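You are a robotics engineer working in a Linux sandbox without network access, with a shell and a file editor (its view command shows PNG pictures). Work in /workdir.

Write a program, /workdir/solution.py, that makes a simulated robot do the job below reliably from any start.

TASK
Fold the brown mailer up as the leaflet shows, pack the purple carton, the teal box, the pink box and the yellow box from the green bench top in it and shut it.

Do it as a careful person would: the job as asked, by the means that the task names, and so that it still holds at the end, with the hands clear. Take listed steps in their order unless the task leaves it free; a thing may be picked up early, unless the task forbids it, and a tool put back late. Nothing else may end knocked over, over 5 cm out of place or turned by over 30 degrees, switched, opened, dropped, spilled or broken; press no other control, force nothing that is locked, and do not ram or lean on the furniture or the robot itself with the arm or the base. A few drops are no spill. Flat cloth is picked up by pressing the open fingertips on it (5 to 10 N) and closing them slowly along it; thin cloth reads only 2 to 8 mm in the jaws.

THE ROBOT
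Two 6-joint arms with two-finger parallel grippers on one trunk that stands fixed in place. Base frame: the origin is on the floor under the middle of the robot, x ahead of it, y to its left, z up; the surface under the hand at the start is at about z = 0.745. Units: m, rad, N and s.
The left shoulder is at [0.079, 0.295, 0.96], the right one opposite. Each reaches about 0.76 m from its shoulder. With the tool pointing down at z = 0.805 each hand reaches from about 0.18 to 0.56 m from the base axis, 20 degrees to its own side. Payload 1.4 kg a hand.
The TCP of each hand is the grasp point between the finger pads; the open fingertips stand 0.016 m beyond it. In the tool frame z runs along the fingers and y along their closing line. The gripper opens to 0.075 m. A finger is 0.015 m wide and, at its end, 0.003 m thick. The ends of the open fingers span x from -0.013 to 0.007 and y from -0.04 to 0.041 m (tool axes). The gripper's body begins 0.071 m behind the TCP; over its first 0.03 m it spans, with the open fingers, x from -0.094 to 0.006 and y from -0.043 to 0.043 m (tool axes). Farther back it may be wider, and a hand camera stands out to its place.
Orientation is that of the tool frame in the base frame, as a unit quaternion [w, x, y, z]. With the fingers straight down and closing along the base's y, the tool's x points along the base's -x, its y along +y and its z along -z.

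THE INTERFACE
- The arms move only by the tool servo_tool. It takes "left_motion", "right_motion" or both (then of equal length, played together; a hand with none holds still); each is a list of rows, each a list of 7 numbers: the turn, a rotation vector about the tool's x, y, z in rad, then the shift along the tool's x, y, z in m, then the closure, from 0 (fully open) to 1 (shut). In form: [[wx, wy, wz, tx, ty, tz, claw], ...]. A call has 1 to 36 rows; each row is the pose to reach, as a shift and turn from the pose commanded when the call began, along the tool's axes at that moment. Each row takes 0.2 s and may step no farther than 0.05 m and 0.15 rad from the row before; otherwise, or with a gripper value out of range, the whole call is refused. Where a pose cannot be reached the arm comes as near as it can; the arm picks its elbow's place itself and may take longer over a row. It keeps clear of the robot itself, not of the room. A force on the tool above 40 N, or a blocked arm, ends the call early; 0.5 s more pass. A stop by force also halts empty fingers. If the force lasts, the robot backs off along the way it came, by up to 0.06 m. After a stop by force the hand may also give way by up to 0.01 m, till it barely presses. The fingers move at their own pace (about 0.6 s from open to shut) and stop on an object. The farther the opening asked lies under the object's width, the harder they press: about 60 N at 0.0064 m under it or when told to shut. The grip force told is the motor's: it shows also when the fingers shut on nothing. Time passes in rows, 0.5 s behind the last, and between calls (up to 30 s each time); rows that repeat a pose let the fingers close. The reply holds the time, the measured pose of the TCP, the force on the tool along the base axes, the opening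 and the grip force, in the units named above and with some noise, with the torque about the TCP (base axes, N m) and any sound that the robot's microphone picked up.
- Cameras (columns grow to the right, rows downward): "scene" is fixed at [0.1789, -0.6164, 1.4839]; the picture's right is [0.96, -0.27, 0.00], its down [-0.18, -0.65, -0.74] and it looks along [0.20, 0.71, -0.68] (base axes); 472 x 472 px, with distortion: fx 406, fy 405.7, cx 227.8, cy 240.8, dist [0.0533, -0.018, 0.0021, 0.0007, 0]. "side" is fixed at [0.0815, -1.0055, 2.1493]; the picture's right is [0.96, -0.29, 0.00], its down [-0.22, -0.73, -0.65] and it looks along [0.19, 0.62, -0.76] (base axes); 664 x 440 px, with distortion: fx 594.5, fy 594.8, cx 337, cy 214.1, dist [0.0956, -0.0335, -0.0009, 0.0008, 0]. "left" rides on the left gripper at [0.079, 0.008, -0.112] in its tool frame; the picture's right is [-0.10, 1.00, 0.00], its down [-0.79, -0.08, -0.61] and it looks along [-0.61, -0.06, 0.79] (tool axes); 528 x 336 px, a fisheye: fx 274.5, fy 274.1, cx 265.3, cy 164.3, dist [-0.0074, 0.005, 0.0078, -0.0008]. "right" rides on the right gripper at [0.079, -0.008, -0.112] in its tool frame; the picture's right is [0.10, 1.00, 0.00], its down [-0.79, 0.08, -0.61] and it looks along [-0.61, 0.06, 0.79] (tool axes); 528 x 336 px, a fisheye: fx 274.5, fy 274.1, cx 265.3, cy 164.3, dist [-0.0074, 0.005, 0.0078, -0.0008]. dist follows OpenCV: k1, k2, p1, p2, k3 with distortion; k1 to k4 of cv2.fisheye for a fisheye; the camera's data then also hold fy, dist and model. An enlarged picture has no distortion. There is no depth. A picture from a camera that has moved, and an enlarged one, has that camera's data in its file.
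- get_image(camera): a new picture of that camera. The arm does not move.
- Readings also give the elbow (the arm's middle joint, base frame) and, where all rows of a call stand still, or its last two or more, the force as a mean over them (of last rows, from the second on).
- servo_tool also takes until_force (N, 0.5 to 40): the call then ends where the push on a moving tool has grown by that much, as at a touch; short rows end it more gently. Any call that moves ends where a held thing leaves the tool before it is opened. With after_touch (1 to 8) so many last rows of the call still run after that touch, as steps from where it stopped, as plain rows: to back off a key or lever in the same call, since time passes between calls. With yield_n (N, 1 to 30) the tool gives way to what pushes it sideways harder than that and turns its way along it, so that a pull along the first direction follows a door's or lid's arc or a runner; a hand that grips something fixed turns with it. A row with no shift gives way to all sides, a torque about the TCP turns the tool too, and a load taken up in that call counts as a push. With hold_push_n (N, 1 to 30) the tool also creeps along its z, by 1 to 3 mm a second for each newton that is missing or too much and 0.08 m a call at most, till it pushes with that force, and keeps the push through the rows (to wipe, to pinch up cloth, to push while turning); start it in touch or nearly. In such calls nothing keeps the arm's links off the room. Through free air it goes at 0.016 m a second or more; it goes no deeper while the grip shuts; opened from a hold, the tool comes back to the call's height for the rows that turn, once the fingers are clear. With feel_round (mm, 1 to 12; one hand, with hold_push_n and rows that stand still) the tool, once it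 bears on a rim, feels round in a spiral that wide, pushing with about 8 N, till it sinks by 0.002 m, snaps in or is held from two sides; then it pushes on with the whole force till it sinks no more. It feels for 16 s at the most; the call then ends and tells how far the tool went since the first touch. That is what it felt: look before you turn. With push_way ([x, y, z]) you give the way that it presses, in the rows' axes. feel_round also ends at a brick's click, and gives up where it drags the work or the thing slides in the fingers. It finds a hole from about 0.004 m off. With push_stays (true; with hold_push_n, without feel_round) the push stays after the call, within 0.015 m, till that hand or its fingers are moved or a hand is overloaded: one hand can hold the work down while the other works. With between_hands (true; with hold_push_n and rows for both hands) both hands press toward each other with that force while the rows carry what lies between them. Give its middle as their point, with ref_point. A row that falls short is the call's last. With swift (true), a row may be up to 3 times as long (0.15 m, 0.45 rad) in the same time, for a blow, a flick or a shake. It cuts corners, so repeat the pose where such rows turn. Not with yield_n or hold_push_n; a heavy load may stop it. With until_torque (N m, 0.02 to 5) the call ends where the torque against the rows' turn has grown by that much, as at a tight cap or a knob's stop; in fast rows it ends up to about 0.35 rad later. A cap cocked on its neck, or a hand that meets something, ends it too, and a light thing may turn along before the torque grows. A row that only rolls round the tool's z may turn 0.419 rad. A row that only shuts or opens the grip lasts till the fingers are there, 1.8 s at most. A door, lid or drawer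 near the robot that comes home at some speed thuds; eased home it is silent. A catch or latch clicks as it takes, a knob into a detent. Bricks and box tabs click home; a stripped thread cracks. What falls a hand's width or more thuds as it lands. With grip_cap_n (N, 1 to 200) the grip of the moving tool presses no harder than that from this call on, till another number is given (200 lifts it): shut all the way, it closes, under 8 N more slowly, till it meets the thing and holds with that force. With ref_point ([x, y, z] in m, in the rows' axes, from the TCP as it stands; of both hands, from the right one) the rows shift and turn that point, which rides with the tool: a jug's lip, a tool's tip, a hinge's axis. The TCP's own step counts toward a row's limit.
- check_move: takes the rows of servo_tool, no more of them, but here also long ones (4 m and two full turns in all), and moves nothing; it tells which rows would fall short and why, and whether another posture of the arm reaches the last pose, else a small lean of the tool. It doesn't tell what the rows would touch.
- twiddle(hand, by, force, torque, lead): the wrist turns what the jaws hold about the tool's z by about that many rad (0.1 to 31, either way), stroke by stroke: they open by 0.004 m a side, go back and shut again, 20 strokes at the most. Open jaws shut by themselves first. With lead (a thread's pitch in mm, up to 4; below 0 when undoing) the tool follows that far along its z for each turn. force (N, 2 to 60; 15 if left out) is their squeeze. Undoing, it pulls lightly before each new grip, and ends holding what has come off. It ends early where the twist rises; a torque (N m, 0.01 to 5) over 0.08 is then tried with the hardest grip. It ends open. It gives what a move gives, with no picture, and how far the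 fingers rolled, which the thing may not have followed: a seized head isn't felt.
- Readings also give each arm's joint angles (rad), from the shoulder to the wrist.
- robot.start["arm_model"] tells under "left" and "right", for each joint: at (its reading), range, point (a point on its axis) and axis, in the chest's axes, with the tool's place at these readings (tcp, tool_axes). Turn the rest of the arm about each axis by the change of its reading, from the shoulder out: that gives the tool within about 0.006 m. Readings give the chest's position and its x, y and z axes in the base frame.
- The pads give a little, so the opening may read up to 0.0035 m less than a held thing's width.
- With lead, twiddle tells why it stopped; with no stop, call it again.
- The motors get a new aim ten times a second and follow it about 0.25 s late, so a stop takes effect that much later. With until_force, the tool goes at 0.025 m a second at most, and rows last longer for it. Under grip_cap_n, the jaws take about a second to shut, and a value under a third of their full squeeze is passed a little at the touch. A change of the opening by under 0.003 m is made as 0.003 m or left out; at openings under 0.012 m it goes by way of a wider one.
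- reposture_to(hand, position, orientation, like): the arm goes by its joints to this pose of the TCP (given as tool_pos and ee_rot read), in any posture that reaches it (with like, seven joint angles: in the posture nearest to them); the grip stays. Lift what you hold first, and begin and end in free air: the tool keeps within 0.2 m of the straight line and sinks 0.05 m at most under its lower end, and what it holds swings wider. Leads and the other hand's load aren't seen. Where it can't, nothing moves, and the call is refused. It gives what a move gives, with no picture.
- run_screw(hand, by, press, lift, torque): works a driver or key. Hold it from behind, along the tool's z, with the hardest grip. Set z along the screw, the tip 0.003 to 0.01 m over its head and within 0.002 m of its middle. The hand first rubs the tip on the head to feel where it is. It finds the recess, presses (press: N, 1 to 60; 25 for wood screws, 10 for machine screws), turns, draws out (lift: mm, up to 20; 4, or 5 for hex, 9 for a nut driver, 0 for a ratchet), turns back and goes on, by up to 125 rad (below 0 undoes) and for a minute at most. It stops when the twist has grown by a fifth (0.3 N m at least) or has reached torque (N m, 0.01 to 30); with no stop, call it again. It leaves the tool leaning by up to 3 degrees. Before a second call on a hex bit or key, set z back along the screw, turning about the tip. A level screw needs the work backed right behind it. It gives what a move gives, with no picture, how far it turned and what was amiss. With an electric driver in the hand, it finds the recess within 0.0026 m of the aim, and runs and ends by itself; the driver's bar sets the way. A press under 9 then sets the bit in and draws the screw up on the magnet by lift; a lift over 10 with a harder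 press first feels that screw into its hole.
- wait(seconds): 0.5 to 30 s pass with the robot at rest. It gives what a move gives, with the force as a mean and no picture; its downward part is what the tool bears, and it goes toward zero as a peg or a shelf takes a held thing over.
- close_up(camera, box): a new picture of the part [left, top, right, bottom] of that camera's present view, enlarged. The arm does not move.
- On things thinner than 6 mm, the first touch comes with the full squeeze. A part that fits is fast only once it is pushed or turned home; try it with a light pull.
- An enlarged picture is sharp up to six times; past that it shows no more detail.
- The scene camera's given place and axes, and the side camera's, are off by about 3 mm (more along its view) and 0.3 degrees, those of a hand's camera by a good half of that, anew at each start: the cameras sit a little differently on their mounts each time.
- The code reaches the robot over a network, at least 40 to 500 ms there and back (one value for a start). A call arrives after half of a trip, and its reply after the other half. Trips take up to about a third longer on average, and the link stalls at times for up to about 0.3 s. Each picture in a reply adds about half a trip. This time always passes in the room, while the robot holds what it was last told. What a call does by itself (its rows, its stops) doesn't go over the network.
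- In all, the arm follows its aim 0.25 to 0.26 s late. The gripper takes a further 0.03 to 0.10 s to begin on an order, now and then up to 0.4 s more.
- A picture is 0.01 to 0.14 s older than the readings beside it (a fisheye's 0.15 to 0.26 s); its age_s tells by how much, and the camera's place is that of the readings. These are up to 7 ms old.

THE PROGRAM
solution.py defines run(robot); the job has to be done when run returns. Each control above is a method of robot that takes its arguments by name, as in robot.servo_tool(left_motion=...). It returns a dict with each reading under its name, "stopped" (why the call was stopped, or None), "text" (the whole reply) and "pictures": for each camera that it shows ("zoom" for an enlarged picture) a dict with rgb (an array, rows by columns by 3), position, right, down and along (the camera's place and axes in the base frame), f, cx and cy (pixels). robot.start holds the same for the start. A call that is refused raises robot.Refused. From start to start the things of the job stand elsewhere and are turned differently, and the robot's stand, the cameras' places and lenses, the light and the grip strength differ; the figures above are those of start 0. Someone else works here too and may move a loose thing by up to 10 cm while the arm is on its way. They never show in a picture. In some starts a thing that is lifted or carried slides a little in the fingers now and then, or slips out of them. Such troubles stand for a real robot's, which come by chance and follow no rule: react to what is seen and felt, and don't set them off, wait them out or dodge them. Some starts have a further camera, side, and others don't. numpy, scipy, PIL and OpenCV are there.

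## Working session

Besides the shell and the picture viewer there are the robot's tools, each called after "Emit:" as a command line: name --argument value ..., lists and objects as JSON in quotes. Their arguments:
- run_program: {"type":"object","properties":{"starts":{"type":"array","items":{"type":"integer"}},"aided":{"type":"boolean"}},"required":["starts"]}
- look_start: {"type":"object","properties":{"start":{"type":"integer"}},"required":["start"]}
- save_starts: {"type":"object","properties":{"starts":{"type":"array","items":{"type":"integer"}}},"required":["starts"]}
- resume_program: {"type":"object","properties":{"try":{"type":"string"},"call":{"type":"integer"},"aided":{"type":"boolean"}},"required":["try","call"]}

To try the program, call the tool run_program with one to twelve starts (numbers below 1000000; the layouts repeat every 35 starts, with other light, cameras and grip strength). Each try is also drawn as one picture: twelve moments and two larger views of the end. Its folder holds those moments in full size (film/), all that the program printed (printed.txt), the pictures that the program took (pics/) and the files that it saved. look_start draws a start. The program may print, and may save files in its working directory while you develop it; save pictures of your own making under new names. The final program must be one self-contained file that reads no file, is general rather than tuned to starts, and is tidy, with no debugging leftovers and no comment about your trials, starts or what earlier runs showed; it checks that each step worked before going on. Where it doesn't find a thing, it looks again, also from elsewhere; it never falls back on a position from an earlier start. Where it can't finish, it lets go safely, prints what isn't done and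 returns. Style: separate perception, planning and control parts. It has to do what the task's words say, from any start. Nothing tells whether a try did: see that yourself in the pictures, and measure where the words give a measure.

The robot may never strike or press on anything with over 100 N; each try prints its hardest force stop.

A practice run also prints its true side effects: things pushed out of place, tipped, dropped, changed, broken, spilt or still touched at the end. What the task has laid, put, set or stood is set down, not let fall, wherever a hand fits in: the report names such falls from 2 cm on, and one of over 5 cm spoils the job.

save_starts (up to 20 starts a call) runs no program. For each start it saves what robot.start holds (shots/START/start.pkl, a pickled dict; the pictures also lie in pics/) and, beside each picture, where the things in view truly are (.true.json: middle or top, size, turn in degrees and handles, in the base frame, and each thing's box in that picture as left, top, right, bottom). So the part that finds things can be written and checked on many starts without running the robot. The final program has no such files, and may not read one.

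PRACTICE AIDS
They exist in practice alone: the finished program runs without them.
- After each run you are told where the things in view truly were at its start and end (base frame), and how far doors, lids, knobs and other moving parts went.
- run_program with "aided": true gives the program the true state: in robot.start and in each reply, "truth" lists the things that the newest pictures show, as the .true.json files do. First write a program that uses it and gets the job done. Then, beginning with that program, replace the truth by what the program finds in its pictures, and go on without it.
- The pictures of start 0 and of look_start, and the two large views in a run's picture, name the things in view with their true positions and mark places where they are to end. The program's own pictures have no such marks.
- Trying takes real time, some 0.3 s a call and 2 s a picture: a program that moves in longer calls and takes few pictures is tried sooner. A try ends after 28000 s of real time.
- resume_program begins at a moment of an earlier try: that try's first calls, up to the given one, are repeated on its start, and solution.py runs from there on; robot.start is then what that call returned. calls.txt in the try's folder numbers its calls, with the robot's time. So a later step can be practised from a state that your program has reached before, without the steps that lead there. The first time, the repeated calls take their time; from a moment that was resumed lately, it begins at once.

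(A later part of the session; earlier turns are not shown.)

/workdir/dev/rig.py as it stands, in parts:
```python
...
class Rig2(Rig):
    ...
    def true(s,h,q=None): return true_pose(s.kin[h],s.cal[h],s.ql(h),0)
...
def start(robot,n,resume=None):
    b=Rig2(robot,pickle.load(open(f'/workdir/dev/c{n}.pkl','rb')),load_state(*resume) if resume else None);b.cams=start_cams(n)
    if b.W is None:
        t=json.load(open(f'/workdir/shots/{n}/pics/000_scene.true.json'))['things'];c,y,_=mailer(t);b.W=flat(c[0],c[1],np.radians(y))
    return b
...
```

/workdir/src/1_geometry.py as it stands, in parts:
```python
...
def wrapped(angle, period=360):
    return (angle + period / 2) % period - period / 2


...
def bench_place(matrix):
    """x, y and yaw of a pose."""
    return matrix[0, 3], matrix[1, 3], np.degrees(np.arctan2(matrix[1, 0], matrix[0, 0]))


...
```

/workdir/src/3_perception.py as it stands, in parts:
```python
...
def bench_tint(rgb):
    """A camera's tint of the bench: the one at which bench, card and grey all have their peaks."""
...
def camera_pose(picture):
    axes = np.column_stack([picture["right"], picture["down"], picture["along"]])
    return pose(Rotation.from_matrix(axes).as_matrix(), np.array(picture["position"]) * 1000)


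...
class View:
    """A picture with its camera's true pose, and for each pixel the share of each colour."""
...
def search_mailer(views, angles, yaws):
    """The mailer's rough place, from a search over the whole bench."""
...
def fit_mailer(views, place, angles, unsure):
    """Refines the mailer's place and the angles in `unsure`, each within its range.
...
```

```bash
cd /workdir; cat dev/ops.py | head -c 29000
```

```text
from fast import *
def other(h): return 'left' if h=='right' else 'right'
def SG(h): return 1 if h=='right' else -1
def width(b,h): return b.last[h+'_grip_width']*1000
def O(b,p,le,az,roll,w=0,F=(0,0,0),m=1):
    """tip waypoint; m=-1 mirrors in x"""
    p=np.array(p,float)*[m,1,1];F=np.array(F,float)*[m,1,1]
    return Wp(b.W@pose(ori(le,az if m>0 else 180-az,roll*m),p/1000),w,F=b.D(F))
def park(b,h,z=170): return Wp(pose(DOWN,[.30,-.27*SG(h),.745+z/1000]),0)
def hold_wp(b,p,z,N,le=35,w=75): return b.T([p[0],p[1],z],lean(le,(0,1)),(0,-1,0),w,F=(0,0,-N))
def hold(b,h,p,N=20,le=35,w=75,zs=(120,30)):
    b.go(**{h:[hold_wp(b,p,z,0,le,w) for z in zs]},quiet=True)
    b.go(**{h:[hold_wp(b,p,z,n,le,w) for z,n in((8,0),(2,0),(2,3),(2,N))]},v=.04,hold=1,tag='hold')
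def unhold(b,h,p,le=35,w=75,z=100):
    b.go(**{h:[hold_wp(b,p,zz,n,le,w) for zz,n in((3,2),(15,0),(z,0))]},v=.1,tag='unhold');b.track()
def drag(b,h,p,W1,N=10,le=35,w=75):
    W0=b.W;path=[];d=tf(W1,np.array([*p,0])/1000)-tf(W0,np.array([*p,0])/1000)
    for s in np.linspace(0,1,7):
        b.W=interp(W0,W1,s);e=hold_wp(b,p,2,N,le,w);path.append(Wp(e.T,w,F=np.array([0,0,-N])+(d/max(np.linalg.norm(d),.005)*.3*N if s>0 else 0)))
    b.go(**{h:path},v=.05,w=.3,hold=1,tag='drag');b.track()
def drag2(b,W1,N=8,r=130,v=.06):
    W0=b.W;pts={'left':np.array([-r,0,0.]),'right':np.array([r,0,0.])}
    def wp(h,W,z,n,f=0):
        p=tf(W,pts[h]/1000)+[0,0,z/1000];e=unit([*(p[:2]-[.06,-.3*SG(h)]),0]);return Wp(pose(frame(e*sd(15)-[0,0,cd(15)],-e),p),0,F=np.array([0,0,-n])+f)
    b.go(**{h:[wp(h,W0,z,0) for z in(80,25)] for h in H},quiet=True)
    b.go(**{h:[wp(h,W0,z,n) for z,n in((8,0),(1,0),(1,3),(1,N))] for h in H},v=.04,hold=1,tag='plant2')
    path={h:[] for h in H}
    for s in np.linspace(0,1,9)[1:]:
        for h in H:
            d=tf(interp(W0,W1,s),pts[h]/1000)-tf(interp(W0,W1,s-.05),pts[h]/1000);path[h].append(wp(h,interp(W0,W1,s),1,N,unit(d)*.45*N))
    b.W=W1;b.go(**path,v=v,tag='drag2')
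    b.go(**{h:[wp(h,W1,z,n) for z,n in((2,2),(15,0),(60,0))] for h in H},v=.1,tag='up');b.track()
def pinch_frame(A,B,panel,th,tilt,z0=2.8):
    """tool axes (mailer frame), with tool y along +-(B-A); tilt about the closing line toward the camera side; returns R, u, width"""
    Bt=tf(panel_frames({panel:th})[panel],np.array([*B,0])/1000)*1000;Bt[2]+=1.4;u=Bt-[*A,z0];w=np.linalg.norm(u);u/=w
    return u,w
def pinch_axes(u,tilt,sgn):
    x0=unit(np.cross(u*sgn,[0,0,-1]));z0=np.cross(x0,u*sgn);return frame(z0*cd(tilt)-x0*sd(tilt),x0)
def popup(b,h,A,B,panel,tilt,sgn,top=42,N=12,cap=6,bump=7,under=6,key=None,No=2):
    """hinge pinch: inner pad planted at A on the parent, outer pad on the flap's edge at B"""
    L=pinch_frame(A,B,panel,0,0)[1];w0=min(75,L+14);xo=6*np.clip(tilt/8,-1,1)
    def F(th,N,w,z=0,grip=None,No=0):
        u=pinch_frame(A,B,panel,max(th,0),0)[0]
        if th<=0: u=unit([u[0],u[1],-2.8/w0])
        R=pinch_axes(u,tilt,sgn);T=b.W@pose(R,(np.array([*A,2.8+z])+u*w/2-R[:,0]*xo)/1000);s=np.sign(R[:,1]@u)
        p=Wp(T,w if grip is None else grip,F=(0,0,-N),at=(xo,-s*w/2,0));p.wr+=Wp(T,F=(0,0,-No),at=(xo,s*w/2,0)).wr;return p
    go=lambda p,**k:b.go(**{h:p},**k)
    go([F(0,0,w0,20),F(0,0,w0,14)],quiet=True);go(F(0,0,w0,6),v=.05,hold=1,quiet=True);go(F(0,0,w0,5),fix=True,hold=1,quiet=True)
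    go([F(0,n,w0,-3,No=no) for n,no in((0,0),(2,0),(4,2),(N+No-bump,bump),(N+No-bump,bump),(N,No))],v=.02,hold=1,quiet=True)
    go(F(0,N,L+3,-3,grip=L-under,No=No),hold=6,grip_cap_n=cap,quiet=True);w=width(b,h);a0=b.ang().get(key);g0=b.last[h+'_grip_force']
    go([F(t,N+2,w,-3,grip=w-under,No=-min(4,t/6)) for t in np.linspace(7,top,max(2,int(top/7)))],w=.72,df=20,hold=1,quiet=True);a1=b.ang().get(key);w1=width(b,h);g1=b.last[h+'_grip_force']
    go([F(t,N+2,w,-3,grip=w-under) for t in np.linspace(top,.6*top,3)],w=.15,quiet=True)
    go([F(.6*top,N,w+1,grip=75),F(.6*top,2,75),F(.6*top,0,75,10),F(.4*top,0,75,25)],w=.4,v=.08,quiet=True);b.track()
    b.say(f'#{b.n} pop {panel} tilt {tilt} N {N} cap {cap} bump {bump} L {L:.1f} w {w:.1f} {w1:.1f} g {g0} {g1} ang {a0} {a1} {b.ang().get(key)}')
def chk(h,W,p,R,ang,w=0,other=None,skip=()):
    m,tab,gap,tr,og,q,X,rad=score(h,W,R[None],p,ang,w,other=other,skip=skip)
    return f"m{m[0]:.2f} q3 {q[0,2]:.1f} tb{tab[0]:.0f} gp{gap[0]:.0f} tr{tr[0]:.0f} ot{og[0]:.0f}",(X[0],rad)
def press(b,h,p,o,N,w=0,zs=(90,25),tag='hold'):
    """plant the fingertip at p (x,y) with orientation o=(lean,az,roll)"""
    b.go(**{h:[O(b,(*p,z),*o,w) for z in zs]},quiet=True)
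    b.go(**{h:[O(b,(*p,z),*o,w,F=(0,0,-n)) for z,n in((8,0),(1,0),(1,3),(1,N))]},v=.04,hold=1,tag=tag)
def lift(b,h,p,o,w=0,z=100,tag='up'):
    b.go(**{h:[O(b,(*p,zz),*o,w,F=(0,0,-n)) for zz,n in((2,2),(15,0),(z,0))]},v=.12,tag=tag);b.track()
def K(b,pan,ang,x,y,o,f,out=3,m=1,w=0,zmin=7):
    p=on(pan,ang,x,y,out);p[2]=max(p[2],zmin);return O(b,p,*o,w,F=f*panel_frames(ang)[pan][:3,2],m=m)

def soft(b,h,n):
    """mm per N along n (base axes) at the fingertip"""
    t=b.kin[h].jac(b.qd[h])[1].T@Wp(b.aim(h),F=n).wr;return 1000*(t*t)@(1/KP+FLEX)
def push(b,h,fn,stages,holder=None,v=.05,tag='push',extra=0,settle=2,step=8):
    """fn(t,extra)->Wp whose force is along the pushing direction; the force is corrected by the lag after each stage"""
    t0=stages[0]
    for i,t1 in enumerate(list(stages[1:])+[stages[-1]]*settle):
        P=[fn(t,extra) for t in np.linspace(t0,t1,int(abs(t1-t0)/step)+2)[1:]];kw={h:P}
        if holder: kw[other(h)]=[holder(p.wr[:3]) for p in P]
        b.go(**kw,v=v,hold=1,quiet=True);b.log(f'{tag} {t1} x{extra:.1f}',[h]);t0=t1
        n=unit(fn(t1,5).wr[:3]);lag=(b.aim(h)-b.tip(h))[:3,3]@n*1000
        if i>=len(stages)-2 and lag<2: break
        extra=np.clip(extra+.9*lag/soft(b,h,n),-3,5)
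    return extra
def wall_grip(a,x=45,depth=22,pan='front',side=1):
    return grasp(pan,{pan:a},(x,(-127+depth)*(1 if pan=='front' else -1)),(0,1 if pan=='front' else -1),side)
def tilted(W,pitch=0,roll=0,dz=0):
    return pose(p=[0,0,dz/1000])@W@about(about(np.eye(4),[0,-.059,0],[1,0,0],pitch),[.24*np.sign(roll),0,0],[0,1,0],roll)
def dwell(b,s,hs=H):
    b.last=b.r.wait(seconds=s);b.n+=1;b.truth=b.last.get('truth');b.log('wait',hs)
def holder(b,P,o,N=20,w=0,k=.6):
    return lambda F:Wp(O(b,(*P,1),*o).T,w,F=np.array([-k*F[0],-k*F[1],-N]))
def table(t,rows):
    rows=np.array(rows,float);return [np.interp(t,rows[:,0],c) for c in rows[:,1:].T]
def eg(th,be,tx=108,ty=100): return grasp('back',dict(back=th),(-tx,ty),(cd(be),-sd(be)),-1)
def ev(h,T,w=3):
    W0=flat(0,0,0);Tm=inv(W0)@T
    m,tab,gap,tr,og,q,X,rad=score(h,W0,Tm[None,:3,:3],Tm[:3,3]*1000,{},w)
    return f'{m[0]:.2f}/{tab[0]:.0f}/{tr[0]:.0f}'
def propped(W,al): return about(W,tf(W,[.24,.053,0]),W[:3,:3]@[-94,162,0],al)
def handle(h,a=90,x=65,depth=42,le=20):
    s=SG(h);return grasp('front',dict(front=a),(s*x,-127+depth),(-s*sd(le),cd(le)),-s)
def take(b,h,a,N=14,to=None,**k):
    g=b.W@handle(h,a,**k);b.go(**{h:[Wp(off(g,z=-z),40) for z in(85,55,0)]},hold=1,quiet=True);b.go(**{h:Wp(g,0)},hold=3,quiet=True);b.track()
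    if to is not None: b.W=to;b.go(**{h:Wp(tilted(to,dz=2)@handle(h,85,**k),0)},v=.08,quiet=True)
    b.go(**{h:[Wp(b.W@handle(h,90,**k),0,F=(0,0,-n)) for n in(0,N)]},hold=1,tag='take');b.track()
def ear(b,h,wall,a,top=148,r=40,z=19):
    m=SG(h);s=1 if wall=='back' else -1;pan=wall+'_earR'
    def A(e,k=1,out=3):
        o=(42,np.interp(e,[0,60,150],[20,12,5]),-15) if s>0 else (38,np.interp(e,[0,60,140],[-20,0,10]),180)
        return K(b,pan,{wall:a+s*np.interp(e,[0,30,90,150],[0,3,0,-5])*(s>0),pan:e},95+r,s*(59+z),o,k*(.02+.0002*e)/r*1000,out=out,m=m)
    T=A(0,0,14).T;b.go(**{h:[Wp(pose(p=b.D([m*d,0,u])/1000)@T,0) for d,u in((60,90),(50,10),(0,0))]},quiet=True)
    for e0,e1 in((0,70),(70,top)): b.go(**{h:[A(e) for e in np.linspace(e0,e1,8)[int(e0>0):]]},v=.06,hold=1,tag=f'{wall} ear {e1}')
    b.go(**{h:[A(e,max(0,(e-80)/(top-80))) for e in np.linspace(top,55,7)[1:]]},v=.05,quiet=True)
    T=A(55,0).T;b.go(**{h:[Wp(pose(p=b.D([m*d,0,u])/1000)@T,0) for d,u in((50,10),(70,80))]},tag='off')
def drop(b,h,G,w=30):
    T=b.aim(h);b.go(**{h:[Wp(T,0),Wp(T,w),Wp(T,w),Wp(off(T,z=-70),w),Wp(park(b,h).T,w)]},tag='drop');b.track()
def ear_grip(h,a,e):
    m=SG(h);pan='back_ear'+'RL'[m<0];g=[grasp(pan,{'back':a,pan:e},(m*122,88),(-m*sd(42),-cd(42)),s) for s in(1,-1)]
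    return min(g,key=lambda g:g[1,0])
def roll_side(b,h,G,pivot,N=10,pics=()):
    o=other(h);m=SG(h);ro=np.degrees(56/(242+pivot));Wr=about(b.W,tf(b.W,[-m*pivot/1000,0,0]),b.W[:3,1],-m*ro)
    b.go(**{o:[Wp(b.W@G,0),Wp(Wr@G,0)],h:[SW(b,h,(275,-10,z),60,0) for z in(90,14)]},tag='roll')
    b.go(**{h:SW(b,h,(215,-10,14),60,0)},v=.08,hold=1,quiet=True)
    b.go(**{o:[Wp(b.W@G,0),Wp(b.W@G,0,F=(0,0,-N))],h:side(b,h,18,6)},v=.05,hold=1,tag='flat');b.track()
    b.go(**{h:[side(b,h,*p) for p in[(30,14),(45,22),(60,30),(75,38),(90,48)]]},v=.06,hold=1,tag='outer')
    lock(b,h)
def lock(b,h):
    cs=(60,75,90,105,120,135)
    for k in range(3):
        for P in(cs,(145,155,165)):
            Q=[]
            for c in P:
                q=side(b,h,90,c,s=np.interp(c,[48,90,120,165],[30,42,42,20]));t=panel_frames(dict(outerR=90,topR=c/2,innerR=c/2))['innerR'][:3,0]*[SG(h),1,1]
                q.wr+=Wp(q.T,F=b.D(t*np.interp(c,[100,135],[0,2.5]))).wr;Q.append(q)
            b.go(**{h:Q},v=.06,hold=1,tag=str(P[-1]))
        Z=lambda z,n=0:SW(b,h,(94.7,-10,z),0,14,F=(0,0,-n));o=other(h);keep=Wp(b.aim(o),0);keep.wr=b.wr[o].copy()
        while b.go(**{h:Z(38),o:keep},hold=4,tag='squeeze',grip_cap_n=200)['stopped']: pass
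        ok=False
        for z,c in((38,15),(28,15),(18,13),(8,10)):
            r=b.go(**{h:[Z(z,1.6*c)]},hold=2,v=.012,tag=f'cap{c} z{z}',grip_cap_n=c);ok='click' in r['text']
            if ok: b.say(r['heard']);break
        b.go(**{h:Z(z+4)},tag='rest')
        if ok: b.go(**{h:Wp(b.aim(h),24)},hold=3,tag='open',grip_cap_n=200);b.track();return
        break
    raise Abort
def SW(b,h,p,lam,tau,w=0,F=(0,0,0),grip=None):
    """inner pad at p (right-hand mirror coordinates), tool leaning lam outward and tau toward the robot"""
    m=SG(h);z=-np.array([m*sd(lam),-sd(tau)*cd(lam),cd(tau)*cd(lam)]);R=frame(z,[0,-1,0]);y=R[:,1]*np.sign(R[0,1]*m)
    return Wp(b.W@pose(R,(np.array(p)*[m,1,1]+y*w/2)/1000),w if grip is None else grip,F=b.D(np.array(F)*[m,1,1]),at=(0,-np.sign(R[0,1]*m)*w/2,0))
def side(b,h,fo,c,k=1,y=-10,s=30):
    ang=dict(outerR=fo,topR=c/2,innerR=c/2);t=fo+c;lam,tau=table(t,[(0,60,0),(60,55,5),(135,22,15),(195,18,20),(250,0,20),(270,0,20)]);kk=max(0,90-lam+17-t)
    p=on('innerR',ang,240-s*cd(kk),y,2+s*sd(kk));n=panel_frames(ang)['innerR'][:3,2];f=np.interp(t,[0,135,270],[.3,.7,1.8])*k
    w=min(75,np.interp(t,[138,165],[0,1])*(np.interp(t,[200,245],[118,104])-p[0])/cd(lam));return SW(b,h,p,lam,tau,w,f*n)

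BOX=dict(front=90,back=90,**{k+s:90 for k in('front_ear','back_ear','outer','top','inner') for s in 'RL'})
def LW(b,h,p,w=0,F=(0,0,0),grip=None,le=68,az=0):
    """front pad at p, the hand coming from its own side"""
    e=O(b,np.array(p)+[0,w/2,0],le,az,180,w if grip is None else grip,F,SG(h));return e
def wing_wp(b,h,e,k=1,out=3,s=40,z=122):
    ang=dict(BOX,wingR=e);p=on('wingR',ang,87.4+s,127+z-69.4,out);n=panel_frames(ang)['wingR'][:3,2]
    return LW(b,h,p,max(0,72-p[1]),n*k*np.interp(e,[0,20,150],[0,.6,1.8]))
def wing(b,h,w=5.6):
    m=SG(h);T=wing_wp(b,h,0,0,14).T
    b.go(**{h:[Wp(off(T,z=-50),0),Wp(T,0)]},quiet=True)
    b.go(**{h:[wing_wp(b,h,e) for e in range(0,91,15)]},v=.06,hold=1,tag='wing90')
    b.go(**{h:[wing_wp(b,h,e) for e in range(105,151,15)]},v=.06,hold=1,tag='wing150')
    b.go(**{h:LW(b,h,(65,60.4-w,122),w,grip=0 if w<6 else w)},hold=3,tag='wingsq')
def unwing(b,h):
    b.go(**{h:[wing_wp(b,h,e,max(0,(e-95)/55)) for e in range(165,59,-15)]},v=.05,quiet=True)
    b.go(**{h:off(b.aim(h),z=-50)},tag='unwing')
def wedge(b,lid,t,lam=None,dt=48,dl=43,F=(0,0,0),rear=False,sink=0):
    ang=dict(BOX,lid=lid,tuck=t);a=on('tuck',ang,0,242+dt);c=on('lid',ang,0,242-dl);w=min(75,np.linalg.norm(a-c))
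    if lam is None: lam=np.degrees(np.arctan2(*(c-a)[[2,1]]))
    else: w=75
    R=frame([0,sd(lam),-cd(lam)],[1,0,0]);u=np.array([0,cd(lam),sd(lam)])
    return Wp(b.W@pose(R,((c-u*w/2 if rear else a+u*w/2)-[0,0,sink])/1000),w,F=b.D(F))
def jaws(b,a,c,w=None,grip=None,F=(0,0,0),at=0):
    """front pad at a, closing line toward c (mailer frame, mm)"""
    u=unit(c-a);w=min(75,np.linalg.norm(c-a)) if w is None else w
    return Wp(b.W@pose(frame([0,u[2],-u[1]],[1,0,0]),(a+u*w/2)/1000),w if grip is None else grip,F=b.D(F),at=(0,at*w/2,0))
def lidW(W,l): return about(W,tf(W,[0,.059,.0694]),W[:3,0],l)
def shut(b,t0,A,r=44,w1=68,l1=42,x=30):
    W=b.W;Gl=inv(W)@A
    b.go(left=[Wp(lidW(W,l)@Gl,0,F=(0,0,-6)) for l in np.linspace(6,l1,6)],v=.05,w=.3,hold=1,tag='tilt');b.see((0,-20,110),130);b.track()
    TP=lambda l,t,r,out=0:on('tuck',dict(BOX,lid=l,tuck=t),x,242+r,out);LP=lambda l,d,out=0:on('lid',dict(BOX,lid=l),x,242-d,out);U=lambda lam:np.array([0,cd(lam),sd(lam)])
    def A(t,n,out=0):
        a=TP(l1,t,r,out);return jaws(b,a,a+U(7),np.interp(t,[80,105],[w1,58]),F=n*panel_frames(dict(BOX,lid=l1,tuck=t))['tuck'][:3,2],at=1)
    T=A(t0,0,22).T;b.go(right=[Wp(pose(p=b.D([.17,0,.03]))@T,w1),Wp(T,w1)],tag='over')
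    b.go(right=[A(t0,0,2),A(80,1.2),A(92,2.2),A(105,3)],v=.05,hold=1,tag='t105');b.see((0,-20,110),130)
    e=A(105,0);e=Wp(e.T,25,F=(0,0,-3));b.go(right=e,hold=5,tag='squeeze',grip_cap_n=14);w0=width(b,'right')
    if w0<32 and b.truth: raise Abort
    w0=max(w0,40);W1=b.W;b.W=lidW(W,l1)
    b.go(left=[wing_wp(b,'left',e,max(0,(e-100)/50),s=26) for e in range(165,74,-15)],v=.05,quiet=True,grip_cap_n=14);b.go(left=[off(b.aim('left'),z=-70),park(b,'left',150)],tag='unwing');b.W=W1;b.see((0,-20,110),130);b.track()
    r=d=w0/2/sd(32.5);J=lambda l:jaws(b,TP(l,115,r),LP(l,d),grip=25,F=(0,0,-2.5))
    b.go(right=[J(l) for l in(46,52,58,66,69)],v=.04,w=.3,hold=1,tag='enter');b.see((0,-20,90),130)
    lam=69+57.5-90;R=lambda l,lam,w,n,out=0:jaws(b,LP(l,d,out)-U(lam)*min(w,75),LP(l,d,out),min(w,75),F=(0,0,-n),at=-1)
    b.go(right=[R(70,lam-8,w0+4,3),R(71,lam-16,w0+10,3),R(72,8,w0+18,3),R(73,0,75,3)],v=.04,w=.3,hold=1,tag='letgo',grip_cap_n=200)
    b.go(right=[R(l,0,75,n) for l,n in((80,3),(90,5),(90,14))],v=.04,w=.3,hold=2,tag='shut');b.see((0,-20,70),130)
    b.go(right=[R(90,0,75,0,z) for z in(0,15,120)]+[Wp(pose(DOWN,[.25,-.42,.95]),75)],tag='off');b.see((0,0,60),130);dwell(b,5,[])
```

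```bash
cd /workdir; cat src/[1-6]_*.py > dev/prog.py; cd dev; time python3 -c "
import prog
print(len(prog.BORDER), sum(len(v) for v in prog.SURFACE.values()))
import pickle
s=pickle.load(open('../shots/24/start.pkl','rb'))
print(s.keys())
for k,p in s['pictures'].items(): print(k,{a:b for a,b in p.items() if a!='rgb'})
"; cat rig.py | head -120; cat shape.py; cat fast.py
```

```text
441 167
dict_keys(['stopped', 'text', 't', 'left_tool_pos', 'left_ee_rot', 'left_wrist_force', 'left_wrist_torque', 'left_grip_width', 'left_grip_force', 'left_joint angles', 'left_elbow', 'right_tool_pos', 'right_ee_rot', 'right_wrist_force', 'right_wrist_torque', 'right_grip_width', 'right_grip_force', 'right_joint angles', 'right_elbow', 'chest position', 'chest axes', 'pictures', 'arm_model'])
scene {'position': array([ 0.3908, -0.517 ,  1.5377]), 'right': array([ 0.9734, -0.2293,  0.    ]), 'down': array([-0.1787, -0.7584, -0.6268]), 'along': array([ 0.1437,  0.6101, -0.7792]), 'f': 420.2, 'cx': 227.8, 'cy': 240.8, 'fy': 419.9, 'dist': array([ 0.0533, -0.018 ,  0.0021,  0.0007,  0.    ]), 'model': 'radial', 'age_s': 0.034}
right {'position': array([ 0.1792, -0.0896,  1.0985]), 'right': array([-0.1197,  0.9926,  0.0197]), 'down': array([0.7848, 0.0824, 0.6143]), 'along': array([ 0.6081,  0.089 , -0.7889]), 'f': 274.5, 'cx': 265.3, 'cy': 164.3, 'fy': 274.1, 'dist': array([-0.0074,  0.005 ,  0.0078, -0.0008]), 'model': 'fisheye', 'age_s': 0.213}
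left {'position': array([0.1763, 0.4834, 1.0661]), 'right': array([ 0.0833,  0.9966, -0.0025]), 'down': array([ 0.8049, -0.0658,  0.5899]), 'along': array([ 0.5876, -0.0512, -0.8075]), 'f': 274.5, 'cx': 265.3, 'cy': 164.3, 'fy': 274.1, 'dist': array([-0.0074,  0.005 ,  0.0078, -0.0008]), 'model': 'fisheye', 'age_s': 0.195}
side {'position': array([-0.2217, -1.0328,  1.8448]), 'right': array([ 0.8353, -0.5498,  0.    ]), 'down': array([-0.3375, -0.5128, -0.7894]), 'along': array([ 0.434 ,  0.6594, -0.6139]), 'f': 594.5, 'cx': 337.0, 'cy': 214.1, 'fy': 594.8, 'dist': array([ 0.0956, -0.0335, -0.0009,  0.0008,  0.    ]), 'model': 'radial', 'age_s': 0.041}
from arm import *
KP=np.array([80,80,80,10,10,10.]);FLEX=np.array([1,1,1,7.5,7.5,7.5])*1e-3
class Abort(Exception): pass
class Wp:
    """fingertip pose, opening (mm), force (base axes) exerted at tool point `at` (mm from the tip centre), extra torque"""
    def __init__(s,T,w=None,F=(0,0,0),at=(0,0,0),M=(0,0,0)):
        s.T=T;s.w=w;F=np.asarray(F,float);s.wr=np.r_[F,np.cross(T[:3,:3]@(TIP+np.array(at)/1000),F)+M]
class Rig2(Rig):
    def __init__(s,robot,cal,state=None):
        super().__init__(robot,cal,state);s.wr={h:np.zeros(6) for h in H};s.bias={h:np.zeros(6) for h in H};s.W=None;s.truth=robot.start.get('truth')
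        if state: s.wr,s.W,s.bias=state['wr'],state['W'],state['bias']
        s.t0=time.time()
    def save(s):
        s.states[s.n]=pickle.loads(pickle.dumps({k:getattr(s,k) for k in ('C','g','qd','way','n','wr','W','bias')}));pickle.dump(s.states,open('states.pkl','wb'))
    def track(s):
        if s.truth and any(x['name']=='brown mailer' for x in s.truth):
            c,y,_=mailer(s.truth);s.W=flat(c[0],c[1],np.radians(y))
    def ang(s): return {k.replace('right ','R').replace('left ','L').replace(' wall','').replace(' ','_'):v for k,v in angles(s.truth or []).items()}
    def D(s,v): return s.W[:3,:3]@np.asarray(v,float)
    def ql(s,h):
        q=s.q(h);qc=s.kin[h].ik(s.C[h],q)[0];return q-FLEX*KP*(qc-q)
    def true(s,h,q=None): return true_pose(s.kin[h],s.cal[h],s.ql(h),0)
    def force(s,h):
        q=s.q(h);qc=s.kin[h].ik(s.C[h],q)[0];way=s.way[h];tau=KP*(qc-q-way*np.where(way>0,FRIC_P,FRIC_N));Jm=s.kin[h].jac(q)[1]
        w=1/(KP*FRIC_P);return np.linalg.lstsq(Jm[:3].T*w[:,None],tau*w,rcond=None)[0]
    def go(s,v=0.15,w=0.7,tag='',hold=0,quiet=False,df=6,fix=False,**kw):
        paths={h:kw.pop(h) for h in H if h in kw};paths={h:(p if isinstance(p,list) else [p]) for h,p in paths.items()}
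        cur={h:(s.aim(h),s.wr[h],s.g[h]) for h in paths};R={h:[] for h in paths}
        for i in range(max(len(p) for p in paths.values())):
            nxt={}
            for h,p in paths.items():
                e=p[min(i,len(p)-1)];e=e if isinstance(e,Wp) else Wp(e);nxt[h]=(e.T,e.wr,cur[h][2] if e.w is None else G(e.w))
            k=1
            for h in paths:
                d=inv(cur[h][0])@nxt[h][0];k=max(k,int(np.ceil(max(np.linalg.norm(d[:3,3])/(v*.2),np.linalg.norm(rvec(d[:3,:3]))/(w*.2),np.linalg.norm((cur[h][1]-nxt[h][1])[:3])/df)-1e-6)))
            for h in paths: R[h]+=[(interp(cur[h][0],nxt[h][0],j/k),cur[h][1]+(nxt[h][1]-cur[h][1])*j/k,nxt[h][2]) for j in range(1,k+1)]
            cur=nxt
        out={};QC={h:[] for h in R}
        for h in R:
            q=s.qd[h];way=s.way[h].copy();out[h]=[];ref=s.ql(h) if fix else q.copy()
            for T,wr,g in R[h]:
                qn,e=s.solve(h,T,q)
                if e>2e-3: s.say('!! reach',tag,h,round(e,4),np.round(qn,2));raise Abort
                d=qn-ref;mv=np.abs(d)>.002;way[mv]=np.sign(d[mv]);ref[mv]=qn[mv];q=qn
                qc=q+way*np.where(way>0,FRIC_P,FRIC_N)*(1+FLEX*KP)+s.kin[h].jac(q)[1].T@wr*(1/KP+FLEX)+s.bias[h]
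                if (qc<s.kin[h].rng[:,0]).any() or (qc>s.kin[h].rng[:,1]).any(): s.say('!! limit',tag,h,np.round(qc,2));raise Abort
                out[h].append((s.kin[h].fk(qc),g,q,way.copy(),wr));QC[h].append(qc)
            out[h]+=[out[h][-1]]*hold
        cl=min(clearance(s.kin,{h:out[h][i][2] if h in mv else s.qd[h] for h in H},{h:.075*(1-(out[h][i][1] if h in mv else s.g[h])) for h in H}) for i in range(len(next(iter(out.values())))) for mv in ([list(out)]+[[h] for h in out] if len(out)>1 else [list(out)]))
        if cl<8: s.say('!! arms',tag,round(cl))
        for h in out:
            bd=min(body_gap(s.kin[h],q,.075*(1-e[1])) for e,q in zip(out[h],QC[h]))
            far=max(np.linalg.norm((e[0]-s.kin[h].fk(e[2]))[:3,3]) for e in out[h])
            if far>.12: s.say('!! offset',tag,h,round(far*1000))
            if bd<0: s.say('!! body',tag,h,round(bd))
        o2={h:[] for h in out};cur=dict(s.C)
        for i in range(len(next(iter(out.values())))):
            Dl=[inv(cur[h])@out[h][i][0] for h in out];k=int(max(max(np.linalg.norm(d[:3,3])/.049,np.linalg.norm(rvec(d[:3,:3]))/.148) for d in Dl))+1
            for h in out: o2[h]+=[(interp(cur[h],out[h][i][0],j/k),*out[h][i][1:]) for j in range(1,k+1)];cur[h]=out[h][i][0]
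        n=len(next(iter(o2.values())))
        for a in range(0,n,36):
            args={}
            for h in o2:
                Ci=inv(s.C[h]);args[h+'_motion']=[[*rvec((Ci@e[0])[:3,:3]).tolist(),*(Ci@e[0])[:3,3].tolist(),float(e[1])] for e in o2[h][a:a+36]]
            r=s.r.servo_tool(**args,**kw);s.last=r;s.n+=1;s.truth=r.get('truth')
            for h in o2: s.C[h],s.g[h],s.qd[h],s.way[h],s.wr[h]=o2[h][min(a+36,n)-1]
            if r['stopped'] or 'out of reach' in r['text']:
                for h in (H if r['stopped'] else o2): s.C[h]=s.M(h);s.qd[h]=s.q(h);s.wr[h]=np.zeros(6)
                s.log(tag,list(o2));s.say(r['stopped'])
                if 'until_force' not in kw and 'left the tool' not in (r['stopped'] or ''): raise Abort
                return r
        s.save()
        if not quiet: s.log(tag,list(o2))
        return r
    def log(s,tag,hs=H):
        r=s.last;Wi=inv(s.W);s.save();f=lambda v,d=0:'('+' '.join(f'{x:.{d}f}' for x in v)+')';L=[]
        for h in hs:
            T=Wi@s.tip(h);A=Wi@s.aim(h)
            L.append(f"{h[0]}{f(T[:3,3]*1000)} e{f((T-A)[:3,3]*1000)} r{f(np.degrees(rvec(T[:3,:3]@A[:3,:3].T)))} F{f(Wi[:3,:3]@s.force(h),1)} R{f(Wi[:3,:3]@r[h+'_wrist_force'])} w{r[h+'_grip_width']*1000:.1f}")
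        b=brief(r['truth']) if r.get('truth') else '';same=b==getattr(s,'lastb',None);s.lastb=b
        s.say(f"#{s.n} {tag}",*L,'' if same else '| '+b,*[l for l in r['text'].split('\n') if not l.startswith(('t:','left_','right_','left joints','right joints','chest','stops so far')) and l not in (r['stopped'] or '')])
    def see(s,P=(0,0,20),rad=200,c='scene'):
        cam=s.zoom(c,tf(s.W,np.array(P)/1000),rad/1000);s.save();return cam
    def F(s,p,z,x,w,toward,**k):
        """waypoint that puts the pad of the finger lying on the side `toward` at p"""
        T=s.P(p,z,x);sg=np.sign(T[:3,1]@s.D(toward));F=s.D(k.pop('F',(0,0,0)))
        return Wp(off(T,y=-sg*w/2),k.pop('grip',w),F=F,at=(0,sg*w/2,0),**k)
    def T(s,p,z=(0,0,-1),x=(0,-1,0),w=None,F=(0,0,0)): return Wp(s.P(p,z,x),w,F=s.D(F))
def start(robot,n,resume=None):
    b=Rig2(robot,pickle.load(open(f'/workdir/dev/c{n}.pkl','rb')),load_state(*resume) if resume else None);b.cams=start_cams(n)
    if b.W is None:
        t=json.load(open(f'/workdir/shots/{n}/pics/000_scene.true.json'))['things'];c,y,_=mailer(t);b.W=flat(c[0],c[1],np.radians(y))
    return b
def guarded(f):
    def run(robot):
        try: f(robot)
        except Abort: pass
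    return run
def lean(a,d): 
    """tool z that points down and by a degrees toward the horizontal direction d"""
    return np.array([d[0]*sd(a),d[1]*sd(a),-cd(a)])
HS=np.array([[-3,0,5,9],[-15,0,-30,16],[-85,0,-65,16],[-85,35,-78,14],[-85,-35,-78,14],[-20,35,-82,14],[-20,-35,-82,14],[88,0,-110,16],[35,0,-118,8],[-45,0,-125,32]])/1000
def hull(k,q,w):
    T,P,A=k.chain(q);t=np.linspace(0,1,6)[:,None];c=np.vstack([HS[:2,:3]+[0,w/2,0],HS[:2,:3]-[0,w/2,0],HS[2:,:3]])
    return np.vstack([P[i]+(P[i+1]-P[i])*t for i in (2,3,4)]+[tf(T,c)]),np.r_[np.repeat([.044,.052,.04],6),HS[:2,3],HS[:,3]]
def clearance(kin,q,w):
    (a,r),(b,_)=[hull(kin[h],q[h],w[h]) for h in H];return (np.linalg.norm(a[:,None]-b[None],axis=2)-r[:,None]-r[None]).min()*1000
def body_gap(k,q,w):
    p,r=hull(k,q,w);e=np.maximum(p[:,[0,2]]-[.175,.885],0);d=(np.linalg.norm(e,axis=1)-r).min()
    return 1000*min(d,(np.linalg.norm(p[18:]-k.P[1],axis=1)-r[18:]-.075).min())
from rig import *
def _grid(poly,step=3):
    poly=np.array(poly,np.float32);lo,hi=poly.min(0),poly.max(0)
    P=[(x,y) for x in np.arange(lo[0]+1,hi[0],step*2) for y in np.arange(lo[1]+1,hi[1],step*2) if cv2.pointPolygonTest(poly,(float(x),float(y)),False)>0]
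    for a,b in zip(poly,np.roll(poly,-1,0)):
        k=int(np.linalg.norm(b-a)/step)+1;P+=[a+(b-a)*i/k for i in range(k)]
    return np.c_[np.array(P),np.zeros(len(P))]
GRID={n:_grid(v[1]) for n,v in PANELS.items()}
def hand_sdf(p,w):
    """p in the tip frame (mm); distances to fingers, body, camera"""
    x,y,d=p[:,0],np.abs(p[:,1])-w/2,-p[:,2]
    t=np.interp(d,[0,28,70,87],[2.5,7,25,25]);fl=np.interp(d,[0,8,87],[6,8,88])
    fing=np.max([-d,d-87,x-7,(-x-fl)*.73,-y,(y-t)*.95],0)
    body=np.max([87-d,d-117,x-8,-x-95,np.abs(p[:,1])-50],0)
    mot=np.max([110-d,d-200,np.hypot(x+44,p[:,1])-36],0)
    stick=np.sqrt((x-np.clip(x,0,90))**2+p[:,1]**2+(d-128)**2)-np.interp(x,[55,75],[8,20])
    return fing,np.minimum(np.minimum(body,mot),stick)
CORN=np.array([[x,y,-d] for x in(8,-95) for y in(-50,50) for d in(87,117)]+[[90+a,c,-128+e] for a,c,e in 20*np.r_[np.eye(3),-np.eye(3)]])
def gaps(T,w,ang):
    """T tip pose in the mailer frame (m) -> {panel: (finger gap, body gap)}, lowest point of body"""
    F=panel_frames(ang);Ti=inv(T);out={}
    for n,P in GRID.items():
        f,b=hand_sdf(tf(Ti@F[n],P/1000)*1000,w);out[n]=(f.min()-1.4,b.min()-1.4)
    low=tf(T,np.vstack([CORN,[[-88,s*(w/2+25),-87] for s in(1,-1)]])/1000)[:,2].min()*1000
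    return out,low
def grasp(panel,ang,p,d,side,tilt=0):
    """tip pose (mailer frame) on a panel: point p, pointing along d (blank axes), tool y along side*normal"""
    z=unit([*d,0]);y=np.array([0,0,side*1.]);return panel_frames(ang)[panel]@pose(np.c_[np.cross(y,z),y,z],[p[0]/1000,p[1]/1000,0])
MODEL=pickle.load(open('/workdir/shots/0/start.pkl','rb'))['arm_model'];KIN={h:Kin(MODEL[h]) for h in H}
def reach(h,Ts,w=10,q=None):
    """joint margin, trunk gap, lowest link, joint path"""
    k=KIN[h];qs=[];m=9;bd=999;lo=999
    for i,T in enumerate(Ts):
        T=T@pose(p=-TIP)
        if q is None:
            best=None
            for s6 in(0,1.4,-1.4):
                qq,e=k.ik(T,QMID+[0,0,0,0,0,s6],50)
                if e<1e-3: best=qq;break
            if best is None: return -1,0,0,[]
            q=best
        q,e=k.ik(T,q,30)
        if e>1e-3: return -1+i/len(Ts)*.9,0,0,qs
        qs.append(q);m=min(m,(q-k.rng[:,0]-[0,0,.45,0,0,0]).min(),(k.rng[:,1]-q).min());bd=min(bd,body_gap(k,q,w/1000));p,r=hull(k,q,0);lo=min(lo,(p[:18,2]-r[:18]+.01).min()*1000-745)
    return m,bd,lo,qs
from shape import *
RNG=KIN['right'].rng
def ik_all(h,R,p):
    """R (n,3,3), p (n,3) fingertip poses -> q (n,6), ok, wrist point, j4 point, elbow"""
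    sg=1 if h=='right' else -1
    Pw=p+R@(np.array([-.044,0,-.1663])-TIP);d=Pw-[.06,-.3*sg,.96];phi=np.arctan2(d[:,1],d[:,0])
    er=np.c_[np.cos(phi),np.sin(phi),0*phi];el=np.c_[-np.sin(phi),np.cos(phi),0*phi];z=R[:,:,2]
    y5=np.arcsin(np.clip((z*el).sum(1),-1,1));pit=np.arctan2(-z[:,2],(z*er).sum(1));pit=np.where(pit<-1.6,pit+2*np.pi,pit)
    r=np.hypot(d[:,0],d[:,1])-.02-.074*np.cos(pit);hh=d[:,2]+.074*np.sin(pit)
    a,b,be=.264,np.hypot(.245,.06),np.arctan2(.06,.245);D=np.hypot(r,hh);c=(D*D-a*a-b*b)/(2*a*b);ok=np.abs(c)<1
    g=np.arccos(np.clip(c,-1,1));q2=np.arctan2(r,hh)-np.arctan2(b*np.sin(g),a+b*np.cos(g));q3=g+be;q4=pit-q2-q3+np.pi/2
    x0=-np.sin(pit)[:,None]*er-np.cos(pit)[:,None]*[0,0,1];y0=np.cross(z,x0);r6=np.arctan2((R[:,:,0]*y0).sum(1),(R[:,:,0]*x0).sum(1))
    q=np.c_[sg*phi,q2,q3,q4,np.pi/2-sg*y5,sg*r6];S=np.array([.06,-.3*sg,.96])
    return q,ok,Pw,S+er*(.02+r)[:,None]+hh[:,None]*[0,0,1],S+er*(.02+a*np.sin(q2))[:,None]+(a*np.cos(q2))[:,None]*[0,0,1]
def margin(q,ok): return np.where(ok,np.minimum((q-RNG[:,0]-[0,0,.45,0,0,0]).min(1),(RNG[:,1]-q).min(1)),-1)
def hand_pts(w):
    P=[]
    for d in (14,22,32,45,58,72,87):
        t=np.interp(d,[0,28,70,87],[2.5,7,25,25]);fl=np.interp(d,[0,8,87],[6,8,88])
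        for x in np.linspace(7,-fl,int(fl/20)+2):
            for s in(1,-1): P.append([x,s*(w/2+t),-d,0])
    for d in(87,117):
        for x in(8,-26,-60,-95):
            for y in(-50,-17,17,50): P.append([x,y,-d,0])
    P+=[[90,0,-128,20],[70,0,-128,16],[40,0,-128,9],[-44,0,-130,36],[-44,0,-160,36],[-44,0,-182,42]]
    return np.array(P)
RECT={n:(np.min(v[1],0),np.max(v[1],0)) for n,v in PANELS.items()}
def score(h,W,Rm,p,ang,w=0,skip=(),other=None,trunk=.17):
    """Rm (n,3,3) tool axes in the mailer frame, p tip (mm) -> joint margin, table gap, panel gap, trunk gap, other-arm gap"""
    p=np.broadcast_to(np.asarray(p,float),(len(Rm),3));R=W[:3,:3]@Rm;q,ok,Pw,P4,P3=ik_all(h,R,tf(W,p/1000));m=margin(q,ok)
    hp=hand_pts(w);X=p[:,None]+np.einsum('nij,kj->nki',Rm,hp[:,:3]);Wi=inv(W)
    L=np.stack([tf(Wi,x)*1000 for x in(Pw,P4,(P4*3+P3)/4,(P4+P3)/2,P3)],1);X=np.concatenate([X,L],1);rad=np.r_[hp[:,3],42,45,40,40,45]
    far=np.r_[hp[:,2]<-40,[True]*5];tab=(X[:,:,2]-rad)[:,far].min(1);tab=np.minimum(tab,(X[:,:,2]-rad).min(1)+8)
    F=panel_frames(ang);gap=np.full(len(R),999.)
    for n,(lo,hi) in RECT.items():
        if n in skip or abs(F[n][2,2]-1)<1e-6 and F[n][2,3]<.003: continue
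        Y=tf(inv(F[n]),X/1000)*1000;e=np.maximum(np.maximum(lo-Y[...,:2],Y[...,:2]-hi),0)
        if n[:4]=='wing': e[...,0]=np.maximum(e[...,0],((np.abs(Y[...,0])-107)-(Y[...,1]-135))*.7)
        gap=np.minimum(gap,(np.sqrt((e*e).sum(2)+Y[...,2]**2)-rad-1.4+np.r_[np.clip(45+hp[:,2],0,99)*.4,[0]*5]).min(1))
    B=tf(W,X/1000);e=np.maximum(B[...,[0,2]]-[trunk,.885],0);tr=(np.linalg.norm(e,axis=2)*1000-rad).min(1)
    og=np.full(len(R),999.)
    if other is not None:
        o,r=other;og=(np.linalg.norm(X[:,:,None]-o[None,None],axis=3)-rad[None,:,None]-r[None,None]).min((1,2))-20
    return m,tab,gap,tr,og,q,X,rad
def ori(lean_,az,roll):
    """tool leaning by lean_ with its body toward azimuth az (mailer frame); roll 0 = flat side up/inward"""
    lean_,az,roll=np.broadcast_arrays(*[np.radians(np.asarray(v,float)) for v in(lean_,az,roll)])
    u=np.stack([np.cos(az),np.sin(az),0*az],-1);z=-u*np.sin(lean_)[...,None]-np.cos(lean_)[...,None]*[0,0,1]
    x0=-u*np.cos(lean_)[...,None]+np.sin(lean_)[...,None]*[0,0,1];x=x0*np.cos(roll)[...,None]+np.cross(z,x0)*np.sin(roll)[...,None]
    return np.stack([x,np.cross(z,x),z],-1)
def on(panel,ang,x,y,out=0):
    """point (mm, mailer frame) on a panel, `out` beyond its outer (under) face"""
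    return tf(panel_frames(ang)[panel],np.array([x,y,-1.4-out])/1000)*1000
def best(h,W,p,ang,leans=range(0,90,5),azs=range(-180,180,15),rolls=range(-180,180,30),n=3,side=None,**k):
    g=np.array(np.meshgrid(leans,azs,rolls)).reshape(3,-1).T;Rm=ori(*g.T)
    q,ok,*_=ik_all(h,W[:3,:3]@Rm,np.tile(tf(W,np.array(p)/1000),(len(g),1)));keep=margin(q,ok)>.05
    if side is not None: keep&=Rm[:,:,2]@side<0
    g,Rm=g[keep],Rm[keep]
    if not len(g): return []
    m,tab,gap,tr,og,q,_,_=score(h,W,Rm,p,ang,**k);s=np.min([m*80,tab,gap+8,tr+5,og],0);i=np.argsort(-s)[:n]
    return [(tuple(int(v) for v in g[j]),round(m[j],2),int(tab[j]),int(gap[j]),int(tr[j]),int(og[j])) for j in i]
if __name__=='__main__':
    for h in H:
        q=np.array([.3,.7,1.3,.6,1.2,.5]);T=KIN[h].fk(q)@pose(p=TIP);print(ik_all(h,T[None,:3,:3],T[None,:3,3])[0])
real	0m0.586s
user	0m0.609s
sys	0m0.079s
```

```bash
cd /workdir; cat > tools/p1.py <<'E'
import sys,pickle,json,time; sys.path.insert(0,'/workdir/dev')
from prog import *
np.set_printoptions(precision=2,suppress=True,linewidth=200)
def truth(n):
    out={}
    for c in ('scene','side','left','right'):
        try:
            for t in json.load(open(f'/workdir/shots/{n}/pics/000_{c}.true.json'))['things']: out[t['name']]=t
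        except FileNotFoundError: pass
    return out
if __name__=='__main__':
  for n in range(40):
    s=pickle.load(open(f'/workdir/shots/{n}/start.pkl','rb'));T=truth(n);m=T['brown mailer'];t0=time.time()
    tints={c:bench_tint(p['rgb']) for c,p in s['pictures'].items()}
    V={c:View(p,camera_pose(p),tints[c]) for c,p in s['pictures'].items()}
    views=list(V.values())
    b=search_mailer(views,{},np.arange(-180,180,10));t1=time.time()
    f,_,mis=fit_mailer([V[c] for c in V if c not in HANDS],b,{},{});t2=time.time()
    tr=np.array([m['centre'][0]*1000,m['centre'][1]*1000,m['yaw']])
    d=lambda P:np.r_[(np.array(bench_place(P))-tr)[:2],wrapped(bench_place(P)[2]-tr[2])]
    print(n,' '.join(f'{c}{tints[c]}' for c in tints),d(b).round(),d(f).round(1),round(mis,3),round(t1-t0,1),round(t2-t1,1))
E
python3 tools/p1.py
```

```text
0 scene[-0.15 -0.21] right[-0.15 -0.23] left[-0.17 -0.21] side[-0.17 -0.23] [-8. -1.  2.] [-3.5  7.6  0.1] 0.009 0.8 0.0
1 scene[-0.19 -0.17] right[-0.21 -0.15] left[-0.21 -0.15] side[-0.19 -0.19] [-1.  8.  1.] [-3.6 -3.2  0. ] 0.005 0.7 0.0
2 scene[-0.19 -0.15] right[-0.21 -0.17] left[-0.19 -0.13] side[-0.17 -0.17] [-4. -5. -4.] [0.1 1.8 0. ] 0.003 0.7 0.0
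3 scene[-0.19 -0.13] right[-0.17 -0.13] left[-0.21 -0.11] side[-0.17 -0.13] [-2.  5. -3.] [7.4 0.9 0.6] 0.013 0.7 0.0
4 scene[-0.25 -0.09] right[-0.31 -0.03] left[-0.27 -0.07] side[-0.23 -0.07] [-8. -1. -3.] [-5.   2.   0.5] 0.004 0.7 0.0
5 scene[-0.11 -0.23] right[-0.13 -0.23] left[-0.17 -0.21] side[-0.15 -0.21] [-7. -2.  3.] [-4.4  2.5  0.2] 0.005 0.7 0.0
6 scene[-0.25 -0.13] right[-0.21 -0.19] left[-0.21 -0.17] side[-0.19 -0.13] [ 5. 10.  1.] [ 2. 10. -1.] 0.025 0.7 0.0
7 scene[-0.17 -0.17] right[-0.19 -0.15] left[-0.03 -0.25] side[-0.21 -0.15] [ -8. -13.   4.] [3.2 3.5 0.1] 0.004 0.7 0.0
8 scene[-0.21 -0.11] right[-0.23 -0.11] left[-0.21 -0.13] side[-0.19 -0.15] [-4. -7. -5.] [ 1.6  2.4 -0.2] 0.003 0.7 0.0
9 scene[-0.19 -0.17] right[-0.17 -0.17] left[-0.19 -0.15] side[-0.15 -0.17] [-16.  -3.   3.] [-1.8 -6.   0. ] 0.003 0.7 0.0
10 scene[-0.21 -0.13] right[-0.17 -0.17] left[-0.19 -0.15] side[-0.21 -0.17] [-1.  5. -4.] [1.6 5.  0. ] 0.004 0.7 0.0
11 scene[-0.17 -0.17] right[-0.15 -0.21] left[-0.17 -0.17] side[-0.17 -0.17] [-11.   2.  -3.] [-4.2  8.4  0.4] 0.005 0.7 0.1
12 scene[-0.21 -0.11] right[-0.15 -0.19] left[-0.21 -0.13] side[-0.15 -0.17] [ -7. -11.   2.] [ 3.1 -2.8  0. ] 0.006 0.8 0.0
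13 scene[-0.23 -0.13] right[-0.19 -0.17] left[-0.21 -0.13] side[-0.15 -0.17] [-2. -2. -2.] [-0.5  4.8 -0.4] 0.004 0.8 0.1
14 scene[-0.05 -0.23] right[-0.11 -0.21] left[-0.13 -0.19] side[-0.13 -0.17] [-11.  -9.   5.] [-1.6 -0.8  0.2] 0.006 0.8 0.1
15 scene[-0.23 -0.13] right[-0.25 -0.11] left[-0.19 -0.15] side[-0.41 -0.03] [-11.  -6.   1.] [ 2.9 -1.5 -0.1] 0.003 0.7 0.0
16 scene[-0.19 -0.17] right[-0.15 -0.21] left[-0.21 -0.17] side[-0.11 -0.23] [-18.  -1.  -3.] [-6.8 -1.   0.2] 0.005 0.7 0.0
17 scene[-0.21 -0.19] right[-0.23 -0.13] left[-0.17 -0.19] side[-0.09 -0.23] [1. 3. 2.] [0.2 3.4 0.5] 0.003 0.7 0.0
18 scene[-0.17 -0.13] right[-0.17 -0.17] left[-0.15 -0.13] side[-0.17 -0.13] [-2.  7.  0.] [-9.1  7.8  0. ] 0.004 0.7 0.0
19 scene[-0.13 -0.23] right[-0.19 -0.19] left[-0.17 -0.21] side[-0.15 -0.21] [-6.  2.  0.] [0. 8. 0.] 0.003 0.7 0.0
20 scene[-0.13 -0.17] right[-0.17 -0.17] left[-0.15 -0.21] side[-0.13 -0.19] [-19.   4.   4.] [-2.5  7.  -0.2] 0.005 0.7 0.1
21 scene[-0.25 -0.11] right[-0.25 -0.11] left[-0.25 -0.13] side[-0.25 -0.09] [ 1. -9.  1.] [ 2.5 -5.2  0. ] 0.004 0.7 0.0
22 scene[-0.19 -0.15] right[-0.21 -0.09] left[-0.17 -0.15] side[-0.21 -0.13] [-9.  4. -5.] [-3.   3.2  0. ] 0.004 0.7 0.0
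23 scene[-0.17 -0.17] right[-0.17 -0.21] left[-0.19 -0.15] side[-0.19 -0.15] [-16.   6.  -2.] [-3.6 -1.5  0. ] 0.004 0.7 0.0
24 scene[-0.19 -0.15] right[-0.17 -0.13] left[-0.17 -0.13] side[-0.15 -0.17] [-12.  16.  -3.] [-3.   2.5  0. ] 0.004 0.7 0.0
25 scene[-0.17 -0.17] right[-0.25 -0.13] left[-0.23 -0.17] side[-0.21 -0.15] [1. 9. 3.] [-5.   2.2  0.1] 0.008 0.7 0.0
26 scene[-0.17 -0.11] right[-0.19 -0.11] left[-0.21 -0.11] side[-0.17 -0.13] [-1.  2. -2.] [-0.2  8.   0. ] 0.004 0.7 0.0
27 scene[-0.21 -0.13] right[-0.25 -0.11] left[-0.23 -0.11] side[-0.21 -0.15] [-13.   0.   0.] [2.  5.6 0.2] 0.003 0.7 0.0
28 scene[-0.21 -0.15] right[-0.23 -0.11] left[-0.23 -0.11] side[-0.21 -0.13] [-2.  9.  2.] [-1.2  3.  -0.5] 0.004 0.7 0.0
29 scene[-0.17 -0.19] right[-0.17 -0.19] left[-0.23 -0.17] side[-0.17 -0.21] [-20.   1.  -3.] [-3.5  6.2 -0.5] 0.004 0.7 0.0
30 scene[-0.17 -0.17] right[-0.19 -0.15] left[-0.17 -0.17] side[-0.19 -0.15] [-3.  3. -1.] [0.  0.4 0.5] 0.004 0.7 0.0
31 scene[-0.21 -0.13] right[-0.21 -0.13] left[-0.23 -0.13] side[-0.25 -0.11] [-4.  3.  1.] [-2.5 -2.2  0.5] 0.003 0.7 0.0
32 scene[-0.09 -0.19] right[-0.17 -0.19] left[-0.15 -0.17] side[-0.17 -0.15] [ 2. 14. -4.] [ 0.9 -2.9  0.2] 0.008 0.7 0.0
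33 scene[-0.13 -0.19] right[-0.15 -0.19] left[-0.19 -0.15] side[-0.15 -0.19] [-3.  8.  0.] [-4.5  3.9  0. ] 0.004 0.7 0.0
34 scene[-0.17 -0.15] right[-0.23 -0.15] left[-0.21 -0.15] side[-0.21 -0.15] [-15.  -8.   2.] [-1.1  1.  -0.5] 0.004 0.7 0.0
35 scene[-0.13 -0.21] right[-0.11 -0.21] left[-0.15 -0.19] side[-0.13 -0.17] [10. -1.  2.] [-0.5 -6.2 -0.5] 0.004 0.7 0.0
36 scene[-0.21 -0.11] right[-0.21 -0.11] left[-0.15 -0.13] side[-0.15 -0.13] [-19.   8.   1.] [-7.8 -3.6  1. ] 0.008 0.7 0.0
37 scene[-0.17 -0.19] right[-0.19 -0.17] left[-0.11 -0.23] side[-0.19 -0.19] [-4. -5. -4.] [-5.5  1.   0. ] 0.008 0.7 0.0
38 scene[-0.17 -0.13] right[-0.21 -0.09] left[-0.21 -0.09] side[-0.23 -0.13] [-2.  5. -3.] [ 3.2  5.8 -0.1] 0.004 0.7 0.1
39 scene[-0.17 -0.15] right[-0.21 -0.13] left[-0.15 -0.15] side[-0.17 -0.15] [-8. -1. -3.] [ 0.2 -0.2  0.1] 0.003 0.7 0.1
```

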